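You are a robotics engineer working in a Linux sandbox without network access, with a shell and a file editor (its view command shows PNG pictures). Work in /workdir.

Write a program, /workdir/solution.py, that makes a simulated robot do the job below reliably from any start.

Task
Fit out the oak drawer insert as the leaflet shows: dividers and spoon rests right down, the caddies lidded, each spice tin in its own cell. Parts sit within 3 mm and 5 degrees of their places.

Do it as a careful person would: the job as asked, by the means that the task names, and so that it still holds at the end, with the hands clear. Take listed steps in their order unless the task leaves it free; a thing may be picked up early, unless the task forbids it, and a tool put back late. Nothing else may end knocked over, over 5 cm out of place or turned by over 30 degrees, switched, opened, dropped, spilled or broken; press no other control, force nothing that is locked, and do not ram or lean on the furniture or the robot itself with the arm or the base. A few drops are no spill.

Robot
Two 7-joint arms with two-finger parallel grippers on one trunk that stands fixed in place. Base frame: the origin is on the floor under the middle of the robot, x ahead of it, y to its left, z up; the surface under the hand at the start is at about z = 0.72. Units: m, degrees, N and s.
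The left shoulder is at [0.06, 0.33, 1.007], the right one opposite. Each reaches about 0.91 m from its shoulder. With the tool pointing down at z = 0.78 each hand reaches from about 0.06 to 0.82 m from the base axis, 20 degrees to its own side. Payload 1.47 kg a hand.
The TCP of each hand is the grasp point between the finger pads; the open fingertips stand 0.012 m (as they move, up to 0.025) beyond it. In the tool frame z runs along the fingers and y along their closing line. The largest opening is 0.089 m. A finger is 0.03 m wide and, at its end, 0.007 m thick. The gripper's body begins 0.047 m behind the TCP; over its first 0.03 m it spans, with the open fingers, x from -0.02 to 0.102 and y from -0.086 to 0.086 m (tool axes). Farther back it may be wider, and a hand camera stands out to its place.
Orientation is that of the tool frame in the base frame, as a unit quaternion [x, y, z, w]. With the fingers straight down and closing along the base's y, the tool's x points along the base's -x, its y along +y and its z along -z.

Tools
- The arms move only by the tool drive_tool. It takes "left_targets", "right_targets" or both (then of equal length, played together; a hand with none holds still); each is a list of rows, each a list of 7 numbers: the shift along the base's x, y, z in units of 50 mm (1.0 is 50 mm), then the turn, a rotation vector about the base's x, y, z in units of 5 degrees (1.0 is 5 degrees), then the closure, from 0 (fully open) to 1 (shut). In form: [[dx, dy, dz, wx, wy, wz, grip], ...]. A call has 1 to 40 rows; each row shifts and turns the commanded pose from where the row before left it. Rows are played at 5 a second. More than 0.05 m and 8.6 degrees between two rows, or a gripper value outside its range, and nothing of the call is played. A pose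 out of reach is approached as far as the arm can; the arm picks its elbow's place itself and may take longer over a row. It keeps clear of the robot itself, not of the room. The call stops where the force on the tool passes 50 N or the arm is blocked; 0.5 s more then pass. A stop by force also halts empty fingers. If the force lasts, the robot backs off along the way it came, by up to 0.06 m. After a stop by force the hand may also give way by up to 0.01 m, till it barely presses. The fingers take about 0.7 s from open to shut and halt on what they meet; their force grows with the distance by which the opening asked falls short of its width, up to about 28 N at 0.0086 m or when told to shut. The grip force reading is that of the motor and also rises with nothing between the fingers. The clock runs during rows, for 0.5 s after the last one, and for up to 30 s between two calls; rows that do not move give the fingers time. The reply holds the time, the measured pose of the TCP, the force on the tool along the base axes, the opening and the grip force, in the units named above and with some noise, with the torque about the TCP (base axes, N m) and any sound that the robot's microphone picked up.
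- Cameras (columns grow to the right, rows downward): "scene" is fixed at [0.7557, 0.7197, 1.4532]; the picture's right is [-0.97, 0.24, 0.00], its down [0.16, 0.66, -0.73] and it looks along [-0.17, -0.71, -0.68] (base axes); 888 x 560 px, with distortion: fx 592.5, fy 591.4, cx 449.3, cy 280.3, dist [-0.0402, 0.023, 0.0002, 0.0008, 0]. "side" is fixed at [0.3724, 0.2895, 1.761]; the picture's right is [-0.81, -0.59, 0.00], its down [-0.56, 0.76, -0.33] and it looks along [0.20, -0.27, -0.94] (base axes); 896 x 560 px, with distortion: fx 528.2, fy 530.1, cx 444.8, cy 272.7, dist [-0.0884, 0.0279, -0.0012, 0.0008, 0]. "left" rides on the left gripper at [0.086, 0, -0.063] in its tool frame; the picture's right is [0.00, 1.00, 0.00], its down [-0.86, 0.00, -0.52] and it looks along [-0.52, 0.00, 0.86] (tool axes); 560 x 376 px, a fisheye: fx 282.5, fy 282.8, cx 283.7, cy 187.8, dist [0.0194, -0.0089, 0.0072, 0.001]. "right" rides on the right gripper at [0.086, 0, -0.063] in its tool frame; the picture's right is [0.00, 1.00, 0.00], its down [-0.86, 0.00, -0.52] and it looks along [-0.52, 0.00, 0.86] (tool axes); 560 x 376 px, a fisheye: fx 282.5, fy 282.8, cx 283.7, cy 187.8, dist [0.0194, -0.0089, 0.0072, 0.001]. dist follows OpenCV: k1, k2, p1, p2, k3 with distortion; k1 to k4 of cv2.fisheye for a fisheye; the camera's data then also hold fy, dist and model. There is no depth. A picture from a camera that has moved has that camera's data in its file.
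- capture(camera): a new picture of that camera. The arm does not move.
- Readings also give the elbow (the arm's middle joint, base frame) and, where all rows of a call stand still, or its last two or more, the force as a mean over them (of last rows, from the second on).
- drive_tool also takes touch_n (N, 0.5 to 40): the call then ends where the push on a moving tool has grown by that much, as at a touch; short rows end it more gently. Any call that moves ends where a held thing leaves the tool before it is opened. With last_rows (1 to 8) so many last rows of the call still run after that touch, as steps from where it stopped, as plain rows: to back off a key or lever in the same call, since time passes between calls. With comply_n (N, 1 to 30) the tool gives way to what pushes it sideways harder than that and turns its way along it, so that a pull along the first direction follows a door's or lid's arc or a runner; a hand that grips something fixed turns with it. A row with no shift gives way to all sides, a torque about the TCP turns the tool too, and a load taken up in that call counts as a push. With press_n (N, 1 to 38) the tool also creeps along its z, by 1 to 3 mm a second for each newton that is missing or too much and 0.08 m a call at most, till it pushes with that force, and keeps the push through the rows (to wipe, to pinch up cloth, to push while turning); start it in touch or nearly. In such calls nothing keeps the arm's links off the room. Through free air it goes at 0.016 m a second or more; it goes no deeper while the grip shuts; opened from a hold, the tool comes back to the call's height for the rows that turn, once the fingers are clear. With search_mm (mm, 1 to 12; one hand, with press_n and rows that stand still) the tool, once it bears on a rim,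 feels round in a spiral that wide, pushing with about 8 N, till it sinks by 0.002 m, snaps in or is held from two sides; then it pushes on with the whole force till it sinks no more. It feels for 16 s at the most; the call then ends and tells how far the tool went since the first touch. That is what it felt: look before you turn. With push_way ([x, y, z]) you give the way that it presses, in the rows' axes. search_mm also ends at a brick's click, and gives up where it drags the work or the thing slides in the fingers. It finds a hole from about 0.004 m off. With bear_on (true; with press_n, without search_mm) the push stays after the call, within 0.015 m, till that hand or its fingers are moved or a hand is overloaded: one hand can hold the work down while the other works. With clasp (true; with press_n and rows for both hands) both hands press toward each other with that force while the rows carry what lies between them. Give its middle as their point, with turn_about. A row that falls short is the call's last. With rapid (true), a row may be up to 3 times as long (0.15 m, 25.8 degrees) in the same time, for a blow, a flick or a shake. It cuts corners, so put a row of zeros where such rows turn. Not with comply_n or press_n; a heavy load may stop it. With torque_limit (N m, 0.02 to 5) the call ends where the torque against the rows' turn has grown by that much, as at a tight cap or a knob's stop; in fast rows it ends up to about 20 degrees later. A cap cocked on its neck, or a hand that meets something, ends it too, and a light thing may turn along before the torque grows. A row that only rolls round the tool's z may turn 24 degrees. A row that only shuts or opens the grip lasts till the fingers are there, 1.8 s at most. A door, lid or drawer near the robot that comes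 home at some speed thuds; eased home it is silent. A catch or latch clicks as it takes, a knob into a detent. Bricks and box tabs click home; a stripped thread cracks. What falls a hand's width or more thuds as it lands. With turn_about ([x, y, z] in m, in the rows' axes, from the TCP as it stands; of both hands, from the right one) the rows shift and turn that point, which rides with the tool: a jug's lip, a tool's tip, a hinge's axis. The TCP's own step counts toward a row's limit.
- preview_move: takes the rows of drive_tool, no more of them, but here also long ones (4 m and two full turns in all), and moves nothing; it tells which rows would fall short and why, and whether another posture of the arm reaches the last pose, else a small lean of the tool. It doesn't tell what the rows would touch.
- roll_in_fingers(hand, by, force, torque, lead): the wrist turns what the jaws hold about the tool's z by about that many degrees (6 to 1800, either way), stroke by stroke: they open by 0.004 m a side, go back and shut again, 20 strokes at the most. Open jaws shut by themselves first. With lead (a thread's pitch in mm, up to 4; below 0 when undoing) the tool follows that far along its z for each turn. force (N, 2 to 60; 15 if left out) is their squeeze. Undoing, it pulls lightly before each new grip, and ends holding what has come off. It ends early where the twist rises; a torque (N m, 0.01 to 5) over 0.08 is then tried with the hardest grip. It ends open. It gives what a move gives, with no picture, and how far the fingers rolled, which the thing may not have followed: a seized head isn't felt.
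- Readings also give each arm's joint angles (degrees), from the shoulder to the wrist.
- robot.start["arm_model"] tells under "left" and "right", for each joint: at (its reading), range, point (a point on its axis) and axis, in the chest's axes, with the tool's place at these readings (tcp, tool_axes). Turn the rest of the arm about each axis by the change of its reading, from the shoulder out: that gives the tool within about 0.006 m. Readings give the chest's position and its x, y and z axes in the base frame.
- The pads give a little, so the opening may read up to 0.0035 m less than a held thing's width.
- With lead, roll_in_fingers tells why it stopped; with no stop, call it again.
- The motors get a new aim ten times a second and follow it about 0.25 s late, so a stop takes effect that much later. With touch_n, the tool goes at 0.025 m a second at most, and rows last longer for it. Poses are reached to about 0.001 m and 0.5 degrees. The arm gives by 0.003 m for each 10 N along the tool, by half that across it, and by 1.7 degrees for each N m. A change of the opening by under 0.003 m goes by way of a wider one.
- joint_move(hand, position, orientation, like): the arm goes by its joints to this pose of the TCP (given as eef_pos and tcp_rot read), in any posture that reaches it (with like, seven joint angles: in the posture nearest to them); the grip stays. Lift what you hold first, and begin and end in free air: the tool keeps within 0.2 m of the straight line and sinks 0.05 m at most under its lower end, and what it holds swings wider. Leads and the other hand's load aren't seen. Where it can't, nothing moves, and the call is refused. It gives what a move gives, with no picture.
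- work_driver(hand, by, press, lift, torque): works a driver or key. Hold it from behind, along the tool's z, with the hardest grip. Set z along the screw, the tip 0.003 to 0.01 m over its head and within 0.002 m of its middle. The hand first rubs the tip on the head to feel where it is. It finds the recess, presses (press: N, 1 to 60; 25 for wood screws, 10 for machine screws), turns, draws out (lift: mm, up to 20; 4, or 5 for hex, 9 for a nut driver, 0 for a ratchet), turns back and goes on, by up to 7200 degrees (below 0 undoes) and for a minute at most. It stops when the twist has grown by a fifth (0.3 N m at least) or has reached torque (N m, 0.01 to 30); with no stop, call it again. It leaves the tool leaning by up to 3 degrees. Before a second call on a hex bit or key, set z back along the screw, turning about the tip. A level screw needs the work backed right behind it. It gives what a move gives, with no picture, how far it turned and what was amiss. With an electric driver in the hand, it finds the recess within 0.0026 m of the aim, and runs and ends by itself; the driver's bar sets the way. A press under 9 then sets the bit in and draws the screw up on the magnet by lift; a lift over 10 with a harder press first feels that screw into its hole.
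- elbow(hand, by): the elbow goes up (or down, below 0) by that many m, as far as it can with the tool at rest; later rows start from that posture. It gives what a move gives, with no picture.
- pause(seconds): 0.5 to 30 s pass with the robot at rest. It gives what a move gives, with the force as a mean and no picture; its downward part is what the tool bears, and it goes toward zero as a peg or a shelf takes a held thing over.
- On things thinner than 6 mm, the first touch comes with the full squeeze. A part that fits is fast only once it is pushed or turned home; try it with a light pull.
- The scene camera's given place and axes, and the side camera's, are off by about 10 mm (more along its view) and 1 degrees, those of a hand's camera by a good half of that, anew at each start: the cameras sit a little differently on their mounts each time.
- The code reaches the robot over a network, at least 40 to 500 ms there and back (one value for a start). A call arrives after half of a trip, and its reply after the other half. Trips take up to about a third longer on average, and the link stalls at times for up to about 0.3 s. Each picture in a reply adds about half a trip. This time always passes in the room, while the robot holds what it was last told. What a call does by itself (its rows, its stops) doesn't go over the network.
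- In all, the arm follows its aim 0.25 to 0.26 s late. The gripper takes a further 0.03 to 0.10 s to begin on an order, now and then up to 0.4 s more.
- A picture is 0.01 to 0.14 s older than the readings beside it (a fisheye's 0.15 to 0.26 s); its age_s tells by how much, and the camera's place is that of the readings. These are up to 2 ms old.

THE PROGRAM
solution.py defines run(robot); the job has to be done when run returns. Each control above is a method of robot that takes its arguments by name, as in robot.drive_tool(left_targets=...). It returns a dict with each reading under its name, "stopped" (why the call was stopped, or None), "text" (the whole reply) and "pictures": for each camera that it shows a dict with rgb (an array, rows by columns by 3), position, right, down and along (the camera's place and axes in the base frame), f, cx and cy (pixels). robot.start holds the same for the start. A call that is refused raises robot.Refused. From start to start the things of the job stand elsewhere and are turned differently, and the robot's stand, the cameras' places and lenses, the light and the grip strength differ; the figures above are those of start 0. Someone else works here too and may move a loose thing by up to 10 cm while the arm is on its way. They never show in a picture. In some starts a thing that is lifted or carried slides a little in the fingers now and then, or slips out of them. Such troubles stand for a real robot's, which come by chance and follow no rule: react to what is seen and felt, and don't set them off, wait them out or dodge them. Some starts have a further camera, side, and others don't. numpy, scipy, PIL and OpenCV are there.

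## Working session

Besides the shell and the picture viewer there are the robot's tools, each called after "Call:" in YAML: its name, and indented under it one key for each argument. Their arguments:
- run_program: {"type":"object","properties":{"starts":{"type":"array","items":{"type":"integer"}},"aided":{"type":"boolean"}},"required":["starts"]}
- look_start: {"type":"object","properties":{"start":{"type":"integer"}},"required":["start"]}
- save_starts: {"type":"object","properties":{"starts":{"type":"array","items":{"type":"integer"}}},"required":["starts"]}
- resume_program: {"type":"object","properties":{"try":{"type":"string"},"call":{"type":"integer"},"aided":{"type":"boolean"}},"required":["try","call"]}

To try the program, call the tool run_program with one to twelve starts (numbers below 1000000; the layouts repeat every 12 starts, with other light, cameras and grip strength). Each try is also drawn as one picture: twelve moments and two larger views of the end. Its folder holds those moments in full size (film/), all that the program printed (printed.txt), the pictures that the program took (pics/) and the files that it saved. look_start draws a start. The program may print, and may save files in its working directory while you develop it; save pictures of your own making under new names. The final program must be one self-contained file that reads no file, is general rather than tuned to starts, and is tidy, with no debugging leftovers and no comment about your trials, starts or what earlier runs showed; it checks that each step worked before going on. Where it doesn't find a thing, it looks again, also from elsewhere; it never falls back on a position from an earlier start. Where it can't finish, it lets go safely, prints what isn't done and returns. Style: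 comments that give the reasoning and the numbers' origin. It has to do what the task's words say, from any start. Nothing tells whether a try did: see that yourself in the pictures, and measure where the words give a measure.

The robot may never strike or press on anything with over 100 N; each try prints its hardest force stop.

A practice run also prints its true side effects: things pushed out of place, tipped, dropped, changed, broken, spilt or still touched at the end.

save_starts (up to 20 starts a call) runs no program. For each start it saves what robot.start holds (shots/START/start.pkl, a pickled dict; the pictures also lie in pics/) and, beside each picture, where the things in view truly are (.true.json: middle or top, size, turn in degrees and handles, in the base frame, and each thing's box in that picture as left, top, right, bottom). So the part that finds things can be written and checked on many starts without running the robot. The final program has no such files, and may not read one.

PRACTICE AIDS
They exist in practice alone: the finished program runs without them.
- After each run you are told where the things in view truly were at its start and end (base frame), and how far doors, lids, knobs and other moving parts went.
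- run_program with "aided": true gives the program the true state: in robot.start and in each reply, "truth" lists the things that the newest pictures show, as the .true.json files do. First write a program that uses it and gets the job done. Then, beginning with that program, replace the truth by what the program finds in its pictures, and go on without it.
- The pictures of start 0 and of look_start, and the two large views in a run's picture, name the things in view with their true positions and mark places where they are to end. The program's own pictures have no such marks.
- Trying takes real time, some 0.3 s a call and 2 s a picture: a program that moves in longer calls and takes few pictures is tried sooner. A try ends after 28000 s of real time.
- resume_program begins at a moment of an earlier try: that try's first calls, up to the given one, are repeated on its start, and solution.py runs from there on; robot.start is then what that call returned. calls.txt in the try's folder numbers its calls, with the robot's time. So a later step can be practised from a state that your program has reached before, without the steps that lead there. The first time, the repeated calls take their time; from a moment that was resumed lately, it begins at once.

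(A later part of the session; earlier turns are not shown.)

```bash
cd /workdir; awk '/==== step 0/{p=1} p' runs/008_start0/log.txt | grep -v "truth" | sed -E 's/ cpu[0-9]+//; s/, /,/g' | cut -c1-230 | head -100
```

```text
 131.3 c90 ==== step 0 long divider
 131.3 c90 plan long divider 17.8 {'left': (array([-90.,-15., -0.]),699,array([-162.,   0.,  49.])),'right': (array([90.,15., 0.]),696,array([162.,  0., 49.]))}
 165.3 c91   > l [748.1,153.3,866.5] o88.9/0 F[0,0,1] j[12,70,-81] r [750.3,-171.4,867.3] o88.8/0 F[0,0,-1] j[10,71,-83]  
 166.6 c92   > l [749.9,152.9,818.2] o88.9/0 F[0,0,0] j[12,64,-82] r [750.4,-172.9,818.9] o88.8/0 F[0,0,0] j[10,64,-85]  
 167.7 c93   > l [749.8,152.8,818.3] o88.9/0 F[0,0,0] j[12,64,-82] r [750.0,-172.9,818.4] o88.8/0 F[0,0,0] j[10,64,-85]  
 169.2 c95   > l [749.8,152.8,818.2] o88.9/0 F[0,0,1] j[12,64,-82] r [750.1,-172.9,818.4] o88.8/0 F[0,0,0] j[10,64,-85]  
 169.2 c96 pick fit 0.49 [0.15,0.25,-0.03,-0.0,-0.0,0.05]
 172.0 c97   > l [749.8,152.8,818.3] o18.4/0 F[0,0,0] j[12,64,-82] r [749.9,-172.9,818.3] o17.7/0 F[0,1,0] j[10,64,-84]  
 173.7 c98   > l [749.7,153.7,799.2] o18.4/0 F[1,0,0] j[12,63,-82] r [750.4,-170.5,800.0] o17.7/0 F[0,0,0] j[10,63,-85]  
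 173.7 c98 settle [[0.15,-0.24,-0.16,0.21,0.07,-0.03],[-0.21,-0.72,-0.96,-0.19,-0.06,-0.11]]
 176.0 c99   > l [749.0,154.8,775.6] o18.4/0 F[1,0,0] j[12,60,-83] r [750.8,-172.0,775.5] o17.7/0 F[1,0,-1] j[10,60,-85]  
 176.0 c99 settle [[0.85,-1.34,-0.83,-0.38,-0.01,-0.02],[-0.61,0.78,-0.74,0.21,0.18,-0.08]]
 177.1 c100   > l [749.5,153.6,774.7] o18.4/0 F[0,-1,0] j[12,60,-83] r [750.5,-171.6,775.8] o17.7/0 F[0,0,0] j[10,60,-85]  
 177.1 c100 settle [[0.35,-0.14,0.07,0.21,-0.09,-0.01],[-0.31,0.38,-1.04,0.21,0.18,-0.08]]
 178.1 c101   > l [749.7,153.7,774.9] o18.4/0 F[0,-1,0] j[12,60,-83] r [751.1,-170.5,774.8] o17.7/0 F[0,1,0] j[10,60,-85]  
 178.1 c101 settle [[0.15,-0.24,-0.13,0.21,-0.09,-0.01],[-0.91,-0.72,-0.04,0.21,0.18,-0.08]]
 180.0 c102   > l [749.6,153.8,774.8] o7.7/28 F[0,0,0] j[12,60,-83] r [750.9,-171.3,775.1] o8.1/28 F[0,0,2] j[11,60,-86]  
 182.0 c103   > l [750.7,154.0,836.9] o7.7/28 F[0,2,0] j[10,67,-83] r [749.7,-170.9,837.2] o8.1/28 F[0,-1,0] j[11,67,-84]  
 185.1 c104   > l [576.6,165.7,837.3] o7.7/28 F[0,3,-1] j[16,48,-99] r [498.1,-148.9,836.2] o8.1/28 F[0,-3,0] j[16,32,-72]  
 186.1 c105   > l [577.4,165.3,837.2] o7.7/28 F[0,3,-1] j[16,48,-99] r [498.2,-148.9,835.9] o8.1/27 F[1,-2,-1] j[16,32,-72]  
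 187.8 c107   > l [577.7,165.5,837.2] o7.7/28 F[-1,3,0] j[16,48,-99] r [498.5,-148.6,835.7] o8.1/28 F[-1,-2,0] j[16,32,-72]  
 187.8 c108 insert fit 0.81 [0.14,-0.06,0.0,-0.0,0.0,0.03]
 189.6 c109   > l [576.8,165.6,832.0] o7.7/28 F[-1,3,-1] j[16,47,-99] r [498.1,-148.9,830.2] o8.1/28 F[0,-3,-1] j[16,31,-72]  
 189.6 c109 settle [[-0.08,-0.31,-3.25,-0.49,-0.06,-0.07],[0.58,-0.48,-1.53,0.59,-0.33,0.04]]
 190.7 c110   > l [576.5,165.1,829.8] o7.7/28 F[0,2,1] j[16,47,-99] r [498.0,-149.3,828.4] o8.1/28 F[0,-2,-2] j[16,31,-73]  
 190.7 c110 settle [[0.22,0.19,-1.05,-0.32,-0.07,0.02],[0.68,-0.08,0.27,0.43,-0.31,0.04]]
 191.9 c111   > l [576.5,165.0,828.6] o7.7/28 F[1,3,0] j[16,46,-99] r [499.1,-150.1,829.0] o8.1/28 F[-1,-3,-1] j[16,30,-73]  
 191.9 c111 settle [[0.22,0.29,0.15,-0.04,0.11,-0.25],[-0.42,0.72,-0.33,0.24,0.14,-0.07]]
 192.9 c112   > l [577.3,165.9,827.8] o7.7/28 F[1,4,1] j[16,46,-99] r [499.4,-149.3,828.7] o8.1/28 F[0,-4,0] j[16,30,-74]  
 192.9 c112 settle [[-0.58,-0.61,0.95,0.2,0.17,-0.19],[-0.72,-0.08,-0.03,0.0,0.24,0.03]]
 194.1 c113   > l [576.6,165.9,828.9] o7.7/27 F[-1,4,0] j[16,47,-99] r [498.4,-149.6,829.8] o8.1/28 F[0,-3,0] j[16,31,-74]  
 194.1 c113 settle [[0.12,-0.61,-0.15,0.11,0.1,-0.18],[0.28,0.22,-1.13,-0.3,-0.12,-0.1]]
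 195.3 c114   > l [577.2,166.0,828.5] o7.7/28 F[1,5,-1] j[16,47,-99] r [499.3,-149.2,828.5] o8.1/28 F[-1,-5,-1] j[16,30,-74]  
 195.3 c114 settle [[-0.48,-0.71,0.25,0.08,-0.21,-0.05],[-0.62,-0.18,0.17,-0.46,-0.12,0.06]]
 196.4 c115   > l [577.0,165.9,828.6] o7.7/28 F[0,4,-2] j[16,47,-99] r [499.0,-149.2,828.5] o8.1/28 F[-1,-3,0] j[16,30,-74]  
 196.4 c115 settle [[-0.28,-0.61,0.15,0.08,-0.21,-0.05],[-0.32,-0.18,0.17,-0.41,0.21,0.01]]
 197.4 c116   > l [576.3,165.5,829.2] o7.7/28 F[1,5,-1] j[16,47,-99] r [498.8,-149.5,828.8] o8.1/28 F[-1,-5,2] j[16,30,-74]  
 197.4 c116 settle [[0.42,-0.21,-0.45,0.07,-0.22,-0.14],[-0.12,0.12,-0.13,-0.02,0.08,0.01]]
 202.0 c117   > l [577.1,164.8,781.7] o7.7/28 F[1,4,0] j[16,41,-100] r [498.4,-149.8,782.2] o8.1/28 F[-1,-3,1] j[16,23,-75] stopped in row 17 (right hand): the force on the tool changed by as much as was asked; the commanded pose 
 202.0 c117 lowered stopped in row 17 (right hand): the force on the tool changed by as much as was asked; the commanded pose now lies on the row's line,as far along as the tool got 0.15 [(array([ 0.6, 3.6,-0.5]),[0.13,-0.38,-0.2,
 203.7 c118   > l [575.4,162.0,781.5] o13.0/0 F[0,0,0] j[16,41,-101] r [498.3,-148.4,781.5] o13.2/0 F[0,0,0] j[16,23,-75]  
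 206.1 c119   > l [576.4,161.8,851.0] o13.0/0 F[0,0,0] j[17,50,-99] r [499.5,-148.6,852.9] o13.2/0 F[0,-1,0] j[16,34,-72]  
 208.4 c120   > l [575.5,161.9,851.1] o88.7/0 F[0,0,0] j[17,50,-99] r [499.6,-148.4,852.8] o88.5/0 F[0,-1,-1] j[16,35,-72]  
 209.5 c121   > l [575.5,161.9,851.1] o88.7/0 F[0,0,0] j[17,50,-99] r [499.6,-148.4,852.8] o88.5/0 F[0,0,0] j[16,35,-72]  
 211.0 c123   > l [575.5,161.9,851.1] o88.7/0 F[-1,0,-1] j[17,50,-99] r [499.6,-148.4,852.8] o88.5/0 F[0,0,0] j[16,35,-72]  
 211.0 c124 seat fit 0.9 [0.01,-0.33,0.04,-0.18,0.02,-0.08]
 211.0 c124 ==== step 1 long divider
 211.0 c124 plan long divider 30.9 {'left': (array([-91.,-20., -6.]),708,array([-164.,   0.,  49.])),'right': (array([91.,20.,-6.]),706,array([164.,  0., 49.]))}
 212.9 c125   > l [575.4,162.5,867.0] o88.7/0 F[0,0,1] j[18,52,-99] r [499.9,-149.1,866.1] o88.5/0 F[0,-1,-1] j[16,37,-72]  
 215.9 c126   > l [786.7,156.1,870.8] o88.7/0 F[0,0,0] j[13,67,-85] r [787.2,-173.1,872.4] o88.5/0 F[0,-1,1] j[14,68,-87]  
 218.0 c127   > l [787.5,153.7,823.1] o88.7/0 F[0,0,1] j[13,62,-87] r [785.5,-172.6,820.0] o88.5/0 F[0,0,-1] j[14,60,-88]  
 219.8 c128   > l [787.5,153.7,821.9] o88.7/0 F[0,0,0] j[13,62,-87] r [785.5,-172.6,820.0] o88.5/0 F[0,2,0] j[14,60,-88]  
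 221.4 c130   > l [787.5,153.7,822.0] o88.7/0 F[-1,-1,0] j[13,62,-87] r [785.5,-172.6,820.0] o88.5/0 F[0,0,0] j[14,60,-88]  
 221.4 c131 pick fit 0.49 [0.17,-0.14,0.05,-0.0,-0.0,0.03]
 224.2 c132   > l [787.4,153.8,822.0] o18.2/0 F[0,0,1] j[14,62,-87] r [785.5,-172.6,820.0] o18.0/0 F[0,0,0] j[14,60,-88]  
 225.9 c133   > l [785.8,153.8,802.2] o18.2/0 F[0,0,0] j[13,59,-87] r [786.3,-172.0,802.3] o18.0/0 F[0,0,-1] j[14,59,-89]  
 225.9 c133 settle [[1.05,0.67,0.32,-0.29,-0.03,0.28],[0.73,-1.0,0.22,0.04,0.07,-0.29]]
 228.3 c134   > l [787.8,154.7,775.3] o18.2/0 F[0,0,1] j[14,57,-88] r [787.7,-171.7,776.1] o18.0/0 F[1,0,0] j[14,57,-89]  
 228.3 c134 settle [[-0.95,-0.23,-1.3,0.08,-0.08,-0.02],[-0.67,-1.3,-2.11,0.09,0.03,0.36]]
 229.4 c135   > l [786.2,155.0,773.5] o18.2/0 F[0,0,-1] j[14,57,-88] r [786.7,-173.0,774.1] o18.0/0 F[0,1,0] j[14,56,-90]  
 229.4 c135 settle [[0.65,-0.53,0.5,-0.01,-0.02,-0.12],[0.33,-0.0,-0.11,-0.46,0.05,-0.24]]
 231.3 c136   > l [787.0,154.9,774.2] o7.9/28 F[1,0,0] j[14,57,-88] r [786.9,-173.1,774.5] o8.2/28 F[1,0,1] j[14,56,-90]  
 233.1 c137   > l [787.9,155.2,811.8] o7.9/27 F[0,-1,-2] j[13,76,-84] r [788.9,-173.7,811.4] o8.2/28 F[1,2,0] j[14,78,-86]  
 234.1 c138   > l [787.4,155.1,815.1] o7.9/28 F[1,-3,-1] j[14,74,-84] r [788.5,-173.6,815.7] o8.2/28 F[0,2,0] j[14,77,-86]  
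 234.1 c138 MISHAP a move didn't arrive (out of reach)
 236.4 c139   > l [787.6,155.8,815.2] o88.6/0 F[0,0,0] j[14,74,-84] r [789.3,-174.4,815.9] o88.8/0 F[0,0,0] j[14,77,-86]  
 237.8 c140   > l [785.8,155.5,850.2] o88.6/0 F[0,0,-1] j[16,81,-82] r [789.3,-174.4,815.9] o88.8/0 F[0,0,0] j[14,77,-86]  
 241.3 c141   > l [399.9,340.4,970.4] o88.6/0 F[0,0,0] j[0,64,-2] r [789.1,-174.6,816.1] o88.8/0 F[0,0,0] j[14,78,-86]  
 242.8 c142   > l [400.1,340.1,970.2] o88.6/0 F[0,0,0] j[0,64,-2] r [786.5,-174.9,851.0] o88.8/0 F[0,0,0] j[15,80,-84]  
 247.2 c143   > l [400.1,340.2,970.2] o88.6/0 F[-1,0,0] j[0,64,-2] r [649.7,-9.5,900.2] o88.8/0 F[-2,0,1] j[-14,33,41]  
 248.3 c144   > l [400.1,340.1,970.3] o88.6/0 F[0,-1,0] j[0,64,-2] r [649.7,-9.7,900.1] o88.8/0 F[0,0,0] j[-14,33,41]  
 250.1 c146   > l [399.9,340.2,970.1] o88.6/0 F[0,0,0] j[0,64,-2] r [710.7,50.4,901.7] o88.8/0 F[0,0,1] j[-15,58,42]  
 251.2 c147   > l [399.8,339.8,970.1] o88.6/0 F[0,1,0] j[0,64,-2] r [709.8,51.3,900.1] o88.8/0 F[0,1,-1] j[-15,58,42]  
 254.1 c149   > l [400.0,339.8,970.4] o88.6/0 F[0,1,0] j[0,64,-2] r [710.9,-67.4,898.8] o88.8/0 F[0,0,0] j[-2,26,22]  
 256.0 c150   > l [400.0,339.8,970.4] o88.6/0 F[1,-1,0] j[0,64,-2] r [711.2,-70.0,899.0] o88.8/0 F[0,0,1] j[-2,26,21]  
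 257.9 c152   > l [399.9,340.3,970.5] o88.6/0 F[0,0,1] j[0,64,-2] r [750.8,-8.4,899.9] o88.8/0 F[-1,1,-1] j[-9,44,32]  
 259.0 c153   > l [400.0,339.7,970.4] o88.6/0 F[-1,0,0] j[0,64,-2] r [750.9,-8.8,900.0] o88.8/0 F[0,0,-1] j[-9,44,32]  
 259.0 c154 candidate long divider 0.29 823.6 -6.9 723.4 yaw -89.2 tilt 0.0
 259.0 c154 candidate long divider 0.26 823.4 11.7 723.3 yaw -89.2 tilt 0.0
 259.0 c154 candidate long divider 0.21 825.4 -54.8 724.1 yaw -88.7 tilt 0.0
 259.0 c154 candidate long divider 0.2 827.2 -28.9 723.8 yaw -87.8 tilt 0.0
 259.0 c154 candidate long divider 0.19 827.2 -30.8 723.9 yaw 92.2 tilt 0.0
 259.0 c154 candidate long divider 0.14 811.9 -14.6 725.4 yaw -94.0 tilt 0.0
 267.7 c155   > l [399.9,339.8,970.4] o88.6/0 F[1,-1,0] j[0,64,-2] r [399.9,-340.7,970.3] o88.8/0 F[-1,0,1] j[0,64,-2]  
 269.2 c156   > l [420.9,329.3,930.1] o88.6/0 F[0,0,0] j[1,33,-1] r [400.1,-340.3,970.4] o88.8/0 F[0,0,0] j[0,64,-2]  
 270.2 c157   > l [420.9,329.3,930.1] o88.6/0 F[0,-1,0] j[1,33,-1] r [400.0,-340.3,970.4] o88.8/0 F[0,0,0] j[0,64,-2]  
 272.6 c159   > l [580.1,392.3,910.3] o88.6/0 F[0,0,0] j[-6,19,-15] r [400.0,-340.4,970.4] o88.8/0 F[-1,0,0] j[0,64,-2]  
 273.7 c160   > l [580.6,392.4,910.6] o88.6/0 F[1,-1,0] j[-6,19,-15] r [400.0,-340.3,970.4] o88.8/0 F[0,0,0] j[0,64,-2]  
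 276.6 c162   > l [719.0,348.1,912.3] o88.6/0 F[0,-1,0] j[-5,19,-7] r [400.1,-340.3,970.4] o88.8/0 F[0,0,0] j[0,64,-2]  
 278.4 c163   > l [718.7,347.2,911.1] o88.6/0 F[0,0,0] j[-5,19,-7] r [400.0,-340.3,970.4] o88.8/0 F[0,1,1] j[0,64,-2]  
 281.4 c165   > l [721.0,182.7,910.6] o88.6/0 F[0,0,0] j[-14,22,20] r [400.0,-340.3,970.4] o88.8/0 F[1,1,1] j[0,64,-2]  
 283.1 c166   > l [720.6,181.0,910.5] o88.6/0 F[0,0,0] j[-14,22,20] r [399.9,-340.4,970.4] o88.8/0 F[0,-1,0] j[0,64,-2]  
 286.1 c168   > l [689.6,31.0,911.2] o88.6/0 F[0,0,0] j[-8,19,28] r [400.0,-340.4,970.5] o88.8/0 F[0,0,1] j[0,64,-2]  
 287.9 c169   > l [689.6,30.1,910.0] o88.6/0 F[0,0,0] j[-8,19,28] r [399.9,-340.4,970.4] o88.8/0 F[-1,1,-1] j[0,64,-2]  
 290.4 c171   > l [558.1,189.6,911.3] o88.6/0 F[0,1,0] j[-18,21,32] r [400.1,-340.0,970.4] o88.8/0 F[0,0,0] j[0,64,-2]  
 291.5 c172   > l [558.3,189.1,911.0] o88.6/0 F[0,0,0] j[-18,21,32] r [400.0,-340.1,970.5] o88.8/0 F[0,-1,-1] j[0,64,-2]  
 294.5 c174   > l [540.3,21.4,928.9] o88.6/0 F[-1,0,1] j[-8,33,54] r [400.0,-340.1,970.5] o88.8/0 F[0,0,1] j[0,64,-2]  
 296.3 c175   > l [539.6,20.1,929.0] o88.6/0 F[0,1,0] j[-8,33,54] r [400.0,-340.1,970.5] o88.8/0 F[0,0,0] j[0,64,-2]  
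 298.5 c177   > l [450.5,123.3,891.6] o88.6/0 F[1,0,-1] j[-10,37,36] r [400.1,-340.1,970.4] o88.8/0 F[0,0,0] j[0,64,-2]  
 299.6 c178   > l [450.8,123.1,891.7] o88.6/0 F[0,0,0] j[-10,38,36] r [400.0,-340.1,970.5] o88.8/0 F[0,0,1] j[0,64,-2]  
```

```bash
cd /workdir && ls && wc -l src/*.py && cat build.sh && cat src/00_head.py src/10_geometry.py src/20_kit.py
```

```text
build.sh
dev
pics
runs
shots
solution.py
src
start0
view
    1 src/00_head.py
  172 src/10_geometry.py
  129 src/20_kit.py
  292 src/30_vision.py
  134 src/40_arms.py
  402 src/50_job.py
   24 src/90_debug.py
 1154 total
#!/bin/bash
cd /workdir
if [ "$1" = final ]; then cat src/0*.py src/[1-8]*.py | grep -v '  #D$' > solution.py; else cat src/[0-9]*.py > solution.py; fi
python3 -c "import ast;ast.parse(open('solution.py').read())"
"""Fit out the oak drawer insert as its leaflet shows."""
import collections
import functools
import itertools

import cv2
import numpy as np
from scipy import ndimage
from scipy.spatial.transform import Rotation

cv2.setNumThreads(1)


# ================================================================ poses

UP = np.array([0.0, 0.0, 1.0])


def turn(*vector):
    """Rotation matrix of a rotation vector in degrees."""
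    return cv2.Rodrigues(np.radians(np.array(vector, float)))[0]


def turn_vector(rotation):
    return Rotation.from_matrix(rotation).as_rotvec(degrees=True)


def pose(place=(0, 0, 0), rotation=np.eye(3)):
    result = np.eye(4)
    result[:3, :3], result[:3, 3] = rotation, place
    return result


def inverse(frame):
    return pose(-frame[:3, 3] @ frame[:3, :3], frame[:3, :3].T)


def apply(frame, points):
    return np.asarray(points) @ frame[:3, :3].T + frame[:3, 3]


def nudged(frame, step, pivot):
    """The frame shifted by step[:3] and turned by step[3:] about a pivot, in base axes."""
    rotation = turn(*step[3:])
    return pose(pivot + step[:3] - rotation @ pivot, rotation) @ frame


def raised(frame, height):
    return pose(height * UP) @ frame


def unit(vectors):
    return vectors / (np.linalg.norm(vectors, axis=-1, keepdims=True) + 1e-12)


def angle(a, b):
    return np.degrees(np.arccos(np.clip(unit(a) @ unit(b), -1, 1)))


def spread(low, high, pitch):
    """Midpoints of equal steps, about a pitch long, from low to high."""
    count = max(1, round((high - low) / pitch))
    return low + (np.arange(count) + 0.5) * (high - low) / count


# ================================================================ shapes

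TOP, OAK, WALNUT, RED, GREEN, YELLOW, BLACK, STEEL, GRIPPER = range(9)


def box(stuff, x, y, z):
    """A solid from its extent along each axis: (from, to), or one number for a centred width."""
    extents = [(-e / 2, e / 2) if np.isscalar(e) else sorted(e) for e in (x, y, z)]
    return stuff, False, extents


def disc(stuff, diameter, z):
    return stuff, True, box(stuff, diameter, diameter, z)[2]


def between(length, gaps, width):
    """The stretches of a centred length that are left between gaps of the given width."""
    ends = [-length / 2, *(g + s * width / 2 for g in gaps for s in (-1, 1)), length / 2]
    return list(zip(ends[::2], ends[1::2]))


class Shape:
    """A union of boxes and of cylinders along z, with sample points on its convex edges."""

    def __init__(self, solids, pitch=None):
        self.stuff, self.round, extents = map(np.array, zip(*solids))
        self.centres, self.halves = extents.mean(2), np.diff(extents)[..., 0] / 2
        self.low, self.high = extents[..., 0].min(0), extents[..., 1].max(0)
        self.middle, self.size = (self.low + self.high) / 2, self.high - self.low
        self.corners = self.middle + self.size / 2 * list(itertools.product((-1, 1), repeat=3))
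        if pitch:
            self.sample_edges(pitch)

    def sample_edges(self, pitch):
        rows = []                       # point, tangent, the two faces' normals, stuff, smooth
        for centre, half, is_round, stuff in zip(self.centres, self.halves, self.round, self.stuff):
            if is_round:
                for bearing, side in itertools.product(spread(0, 360, 57 * pitch / half[0]), (-1, 1)):
                    out, along, _ = turn(0, 0, bearing).T
                    rows.append((centre + out * half[0] + side * half[2] * UP, along, out, side * UP, stuff, False))
                # A cylinder's outline depends on the view: lines every 6 degrees stand for it.
                for bearing, z in itertools.product(spread(0, 360, 6), spread(-half[2], half[2], pitch)):
                    before, out, after = (turn(0, 0, bearing + d)[:, 0] for d in (-3, 0, 3))
                    rows.append((centre + out * half[0] + z * UP, UP, before, after, stuff, True))
                continue
            for axis, a, b in itertools.product(range(3), (-1, 1), (-1, 1)):
                along, first, second = np.roll(np.eye(3), -axis, 0) * [[1], [a], [b]]
                for s in spread(-half[axis], half[axis], pitch):
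                    rows.append((centre + (first + second) * half + s * along, along, first, second, stuff, False))
        points, tangents, first, second, stuff, smooth = map(np.array, zip(*rows))
        # Where solids abut there is no edge: just outside either face must be air.
        inside = np.where(smooth[:, None], 0.0, 0.05)
        keep = ((self.distance(points + 0.2 * first - inside * second) > 0)
                & (self.distance(points + 0.2 * second - inside * first) > 0))
        self.points, self.tangents, self.edge_stuff, self.smooth = (a[keep] for a in (points, tangents, stuff, smooth))
        self.normals = np.stack([first, second], 1)[keep]

    def distance(self, points):
        """Distance of points from the surface, below zero inside."""
        offset = np.abs(points[:, None] - self.centres)
        radial = np.hypot(offset[:, self.round, 0], offset[:, self.round, 1])
        offset[:, self.round, 0], offset[:, self.round, 1] = radial, 0
        offset -= self.halves
        return (np.linalg.norm(np.maximum(offset, 0), axis=2) + np.minimum(offset.max(2), 0)).min(1)

    def cast(self, origin, rays):
        """How far each ray goes before it enters the shape (inf for a miss), and what it meets."""
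        start = origin - self.centres
        slope = 1 / (rays[:, None] + 1e-12)
        enter = -start * slope - self.halves * np.abs(slope)
        leave = -start * slope + self.halves * np.abs(slope)
        for k in np.flatnonzero(self.round):
            flat = (rays[:, :2] ** 2).sum(1) + 1e-12
            closest = -(rays[:, :2] @ start[k, :2]) / flat
            chord = closest ** 2 - (start[k, :2] @ start[k, :2] - self.halves[k, 0] ** 2) / flat
            chord = np.where(chord > 0, np.sqrt(np.abs(chord)), -1)
            enter[:, k, 0], leave[:, k, 0] = closest - chord, closest + chord
        enter, leave = enter.max(2), leave.min(2)
        depth = np.where((enter < leave) & (enter > 0), enter, np.inf)
        return depth.min(1), self.stuff[depth.argmin(1)]


class Thing:
    """A shape at a pose; the pose is None while its whereabouts are unknown."""

    def __init__(self, shape, at=None, name=""):
        self.shape, self.at, self.name = shape, at, name

    @property
    def middle(self):
        return apply(self.at, self.shape.middle)

    def distance(self, points):
        return self.shape.distance(apply(inverse(self.at), points))


def cast(things, origin, rays):
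    """Depth and stuff of the nearest of several things along each ray; a miss is the table top."""
    depth, stuff = np.full(len(rays), np.inf), np.full(len(rays), TOP)
    for thing in things:
        start, local = apply(inverse(thing.at), origin), rays @ thing.at[:3, :3]
        ends = (np.stack([thing.shape.low, thing.shape.high])[:, None] - start) / (local + 1e-12)
        near = np.flatnonzero(ends.min(0).max(1) < np.minimum(ends.max(0).min(1), depth))
        if len(near):
            found, met = thing.shape.cast(start, local[near])
            closer = found < depth[near]
            depth[near[closer]], stuff[near[closer]] = found[closer], met[closer]
    return depth, stuff


# ================================================================ the kit
# Sizes are measured on the parts. Each part's origin is the middle of its foot, with z up.
# In the insert, u runs along its length toward the cells and v across it.

FLOOR, RIM = 12, 56                     # heights of the insert's floor and of its walls
CHANNEL_U, CHANNEL_DEPTH = -94.3, 4     # the channel in the floor that takes the spoon rests
LONG_V, CROSS_U = (-34.5, 34.5), (55, 124)      # grooves for the dividers
ROWS_V, CELLS_U = (-69, 0, 69), (89.5, 158.5)   # middles of the 61 mm cells between them
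SLOT = 9                                # grooves and notches, for dividers 8 mm thick
PLUG = 6                                # depth of a lid's plug


def comb(stuff, length, thickness, z, slots, width):
    """The boxes of a board along x that are left between slots."""
    return [box(stuff, x, thickness, z) for x in between(length, slots, width)]


def notched(stuff, length, thickness, back, root, tip, slots, width):
    """A board that is solid from height back to root and notched from there to tip. The notches'
    mouths are chamfered, which a step of 1.1 mm stands for."""
    mouth = tip - 1.1 * np.sign(tip - root)
    return ([box(stuff, length, thickness, (back, root))]
            + comb(stuff, length, thickness, (root, mouth), slots, width)
            + comb(stuff, length, thickness, (mouth, tip), slots, width + 2.2))


def insert_solids():
    """Floor, 6 mm walls, and a 4 mm lining whose gaps are the grooves."""
    solids = [box(OAK, 398, 219, (0, FLOOR - CHANNEL_DEPTH))]
    solids += comb(OAK, 398, 219, (FLOOR - CHANNEL_DEPTH, FLOOR), [CHANNEL_U], 22)
    for side in (-1, 1):
        solids += [box(OAK, 398, (103.5 * side, 109.5 * side), (0, RIM)),
                   box(OAK, (193 * side, 199 * side), 207, (0, RIM))]
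        solids += comb(OAK, 386, (99.5 * side, 103.5 * side), (0, RIM), CROSS_U, SLOT)
        solids += [box(OAK, (189 * side, 193 * side), v, (0, RIM)) for v in between(199, LONG_V, SLOT)]
    return solids


def fingertip(opening):
    """How far the tips stand beyond the TCP: the fingers ride on 55 mm cranks, so the
    12 mm given for the open hand grow to 25 mm as it shuts."""
    return np.sqrt(55 ** 2 - (opening / 2 - 9) ** 2) - 30


def finger_solids(opening, margin=0.0):
    """Both fingers in the tool frame: 30 mm wide, 7 mm thick at the end, thicker farther up."""
    tip, pad = fingertip(opening), opening / 2
    steps = ((7, -margin, 10), (13, 10 - margin, 40), (30, 40 - margin, 75))
    return [box(GRIPPER, 30 + 2 * margin, (side * pad, side * (pad + thick + margin)), (tip - a, tip - b))
            for side in (-1, 1) for thick, a, b in steps]


def skin(solid, pitch):
    """Points all over the faces of a box."""
    axes = [np.linspace(a, b, int(np.ceil((b - a) / pitch)) + 1) for a, b in solid[2]]
    points = np.array(list(itertools.product(*axes)))
    return points[((points == points.min(0)) | (points == points.max(0))).any(1)]


@functools.lru_cache(None)
def hand_points(opening):
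    """The hand's surface in the tool frame: fingers, knuckles, body, its side box, the camera."""
    bulk = [box(GRIPPER, 40, 104 + 0.76 * opening, (fingertip(opening) - 55, -70)),
            box(GRIPPER, 76, 100, (-47, -140)), box(GRIPPER, (-55, -30), 36, (-78, -118)),
            box(GRIPPER, (70, 105), 32, (-63, -97))]
    return np.vstack([skin(s, 4 if s[2][2][1] > -5 else 8) for s in finger_solids(opening)] + [skin(s, 14) for s in bulk])


Grip = collections.namedtuple("Grip", "tool width contact")


class Kind:
    """A kind of part. period: the turn about z after which it is the same again. lies: the ways
    it may lie, upright first, each with its period. pinches: where the pads may go, as
    (turn of the part's y onto the closing line, width, heights of the pads' middle)."""

    def __init__(self, name, shape, stuff, period, lies=(), pinches=()):
        self.name, self.shape, self.stuff, self.period, self.pinches = name, shape, stuff, period, pinches
        self.lies = [(np.eye(3), period)] + [(turn(*lie), repeat) for lie, repeat in lies]
        self.symmetries = [pose(rotation=turn(0, 0, yaw)) for yaw in range(0, 360, period)]

    def grip(self, closing, width, middle, swing):
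        """Pads about a point of the part, the tool swung from upright about the closing line."""
        rotation = turn(*closing) @ turn(0, 180 + swing, 0)
        tool = pose(middle + rotation[:, 2] * (8 - fingertip(width)), rotation)     # tips 8 mm past the point
        pad = apply(tool, skin(box(GRIPPER, 30, (width / 2 - 0.8,) * 2, (-10, fingertip(width))), 1.5))
        touching = pad[self.shape.distance(pad) < 0.5]
        return Grip(tool, width, np.ptp(touching, axis=0)[[0, 2]].min() if len(touching) else 0)

    def grips(self):
        """All grips with 6 mm of contact or more in which only the pads touch the part."""
        swings = (0, 8, 15, 22, 30, 45, 60, 90, 120, 135, 150, 180)
        grips = [self.grip(closing, width, z * UP, swing)
                 for closing, width, heights in self.pinches for z in heights
                 for swing in {s * sign for s in swings for sign in (-1, 1)} - {-180}]
        return [g for g in grips if g.contact >= 6
                and self.shape.distance(apply(g.tool, hand_points(g.width + 5))).min() > 1.2]


INSERT = Kind("insert", Shape(insert_solids(), 4), OAK, 360)
LONG = Kind("long divider", Shape(notched(OAK, 384, 8, 0, 22, 44, CROSS_U, SLOT), 3), OAK, 360)
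CROSS = Kind("cross divider", Shape(notched(OAK, 205, 8, 44, 22, 0, LONG_V, SLOT), 2), OAK, 180,
             pinches=[((0, 0, 0), 8, [30])])
REST = Kind("spoon rest", Shape(notched(WALNUT, 58.8, 19.5, 0, 35, 50, (-18, 0, 18), 7.2), 2), WALNUT, 180,
            pinches=[((0, 0, 0), 19.5, [28, 34])])
CADDY = Kind("caddy", Shape([box(WALNUT, 58, 58, (0, 5))]
                            + [box(WALNUT, 58, (24 * s, 29 * s), (5, 58)) for s in (-1, 1)]
                            + [box(WALNUT, (24 * s, 29 * s), 48, (5, 58)) for s in (-1, 1)], 2), WALNUT, 90,
             pinches=[((0, 0, 0), 58, [30, 42, 54, 56, 58])])
LID = Kind("lid", Shape([box(OAK, 47, 47, (0, PLUG)), box(OAK, 58, 58, (PLUG, 12)),
                         disc(WALNUT, 15.7, (12, 25.6))], 2), OAK, 90,
           pinches=[((0, 0, yaw), 16, [22, 24, 26, 27.5]) for yaw in (0, 45)])
TINS = {name: Kind(name + " tin", Shape([disc(colour, 55.7, (49, 62)), disc(STEEL, 55, (0, 49))], 2), colour, 15,
                   pinches=[((0, 0, 0), 56, [31, 44, 54, 57, 60.5])])
        for name, colour in (("pepper", BLACK), ("paprika", RED), ("thyme", GREEN), ("curry", YELLOW))}

# The leaflet, step by step: each part's place in the insert. Seen with the cells to the right,
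# the caddies fill the far row, pepper and paprika the middle one, thyme and curry the near one.
ACROSS = turn(0, 0, 90)
LEAFLET = ([(LONG, pose((0, v, FLOOR))) for v in LONG_V]
           + [(CROSS, pose((u, 0, FLOOR), ACROSS)) for u in CROSS_U[::-1]]
           + [(REST, pose((CHANNEL_U, v, FLOOR - CHANNEL_DEPTH), ACROSS)) for v in ROWS_V[::-1]]
           + [(CADDY, pose((u, ROWS_V[2], FLOOR))) for u in CELLS_U]
           + [(LID, pose((u, ROWS_V[2], FLOOR + 58 - PLUG))) for u in CELLS_U]
           + [(TINS[name], pose((CELLS_U[column], ROWS_V[row], FLOOR))) for name, column, row
              in (("pepper", 0, 1), ("paprika", 1, 1), ("thyme", 0, 0), ("curry", 1, 0))])
```

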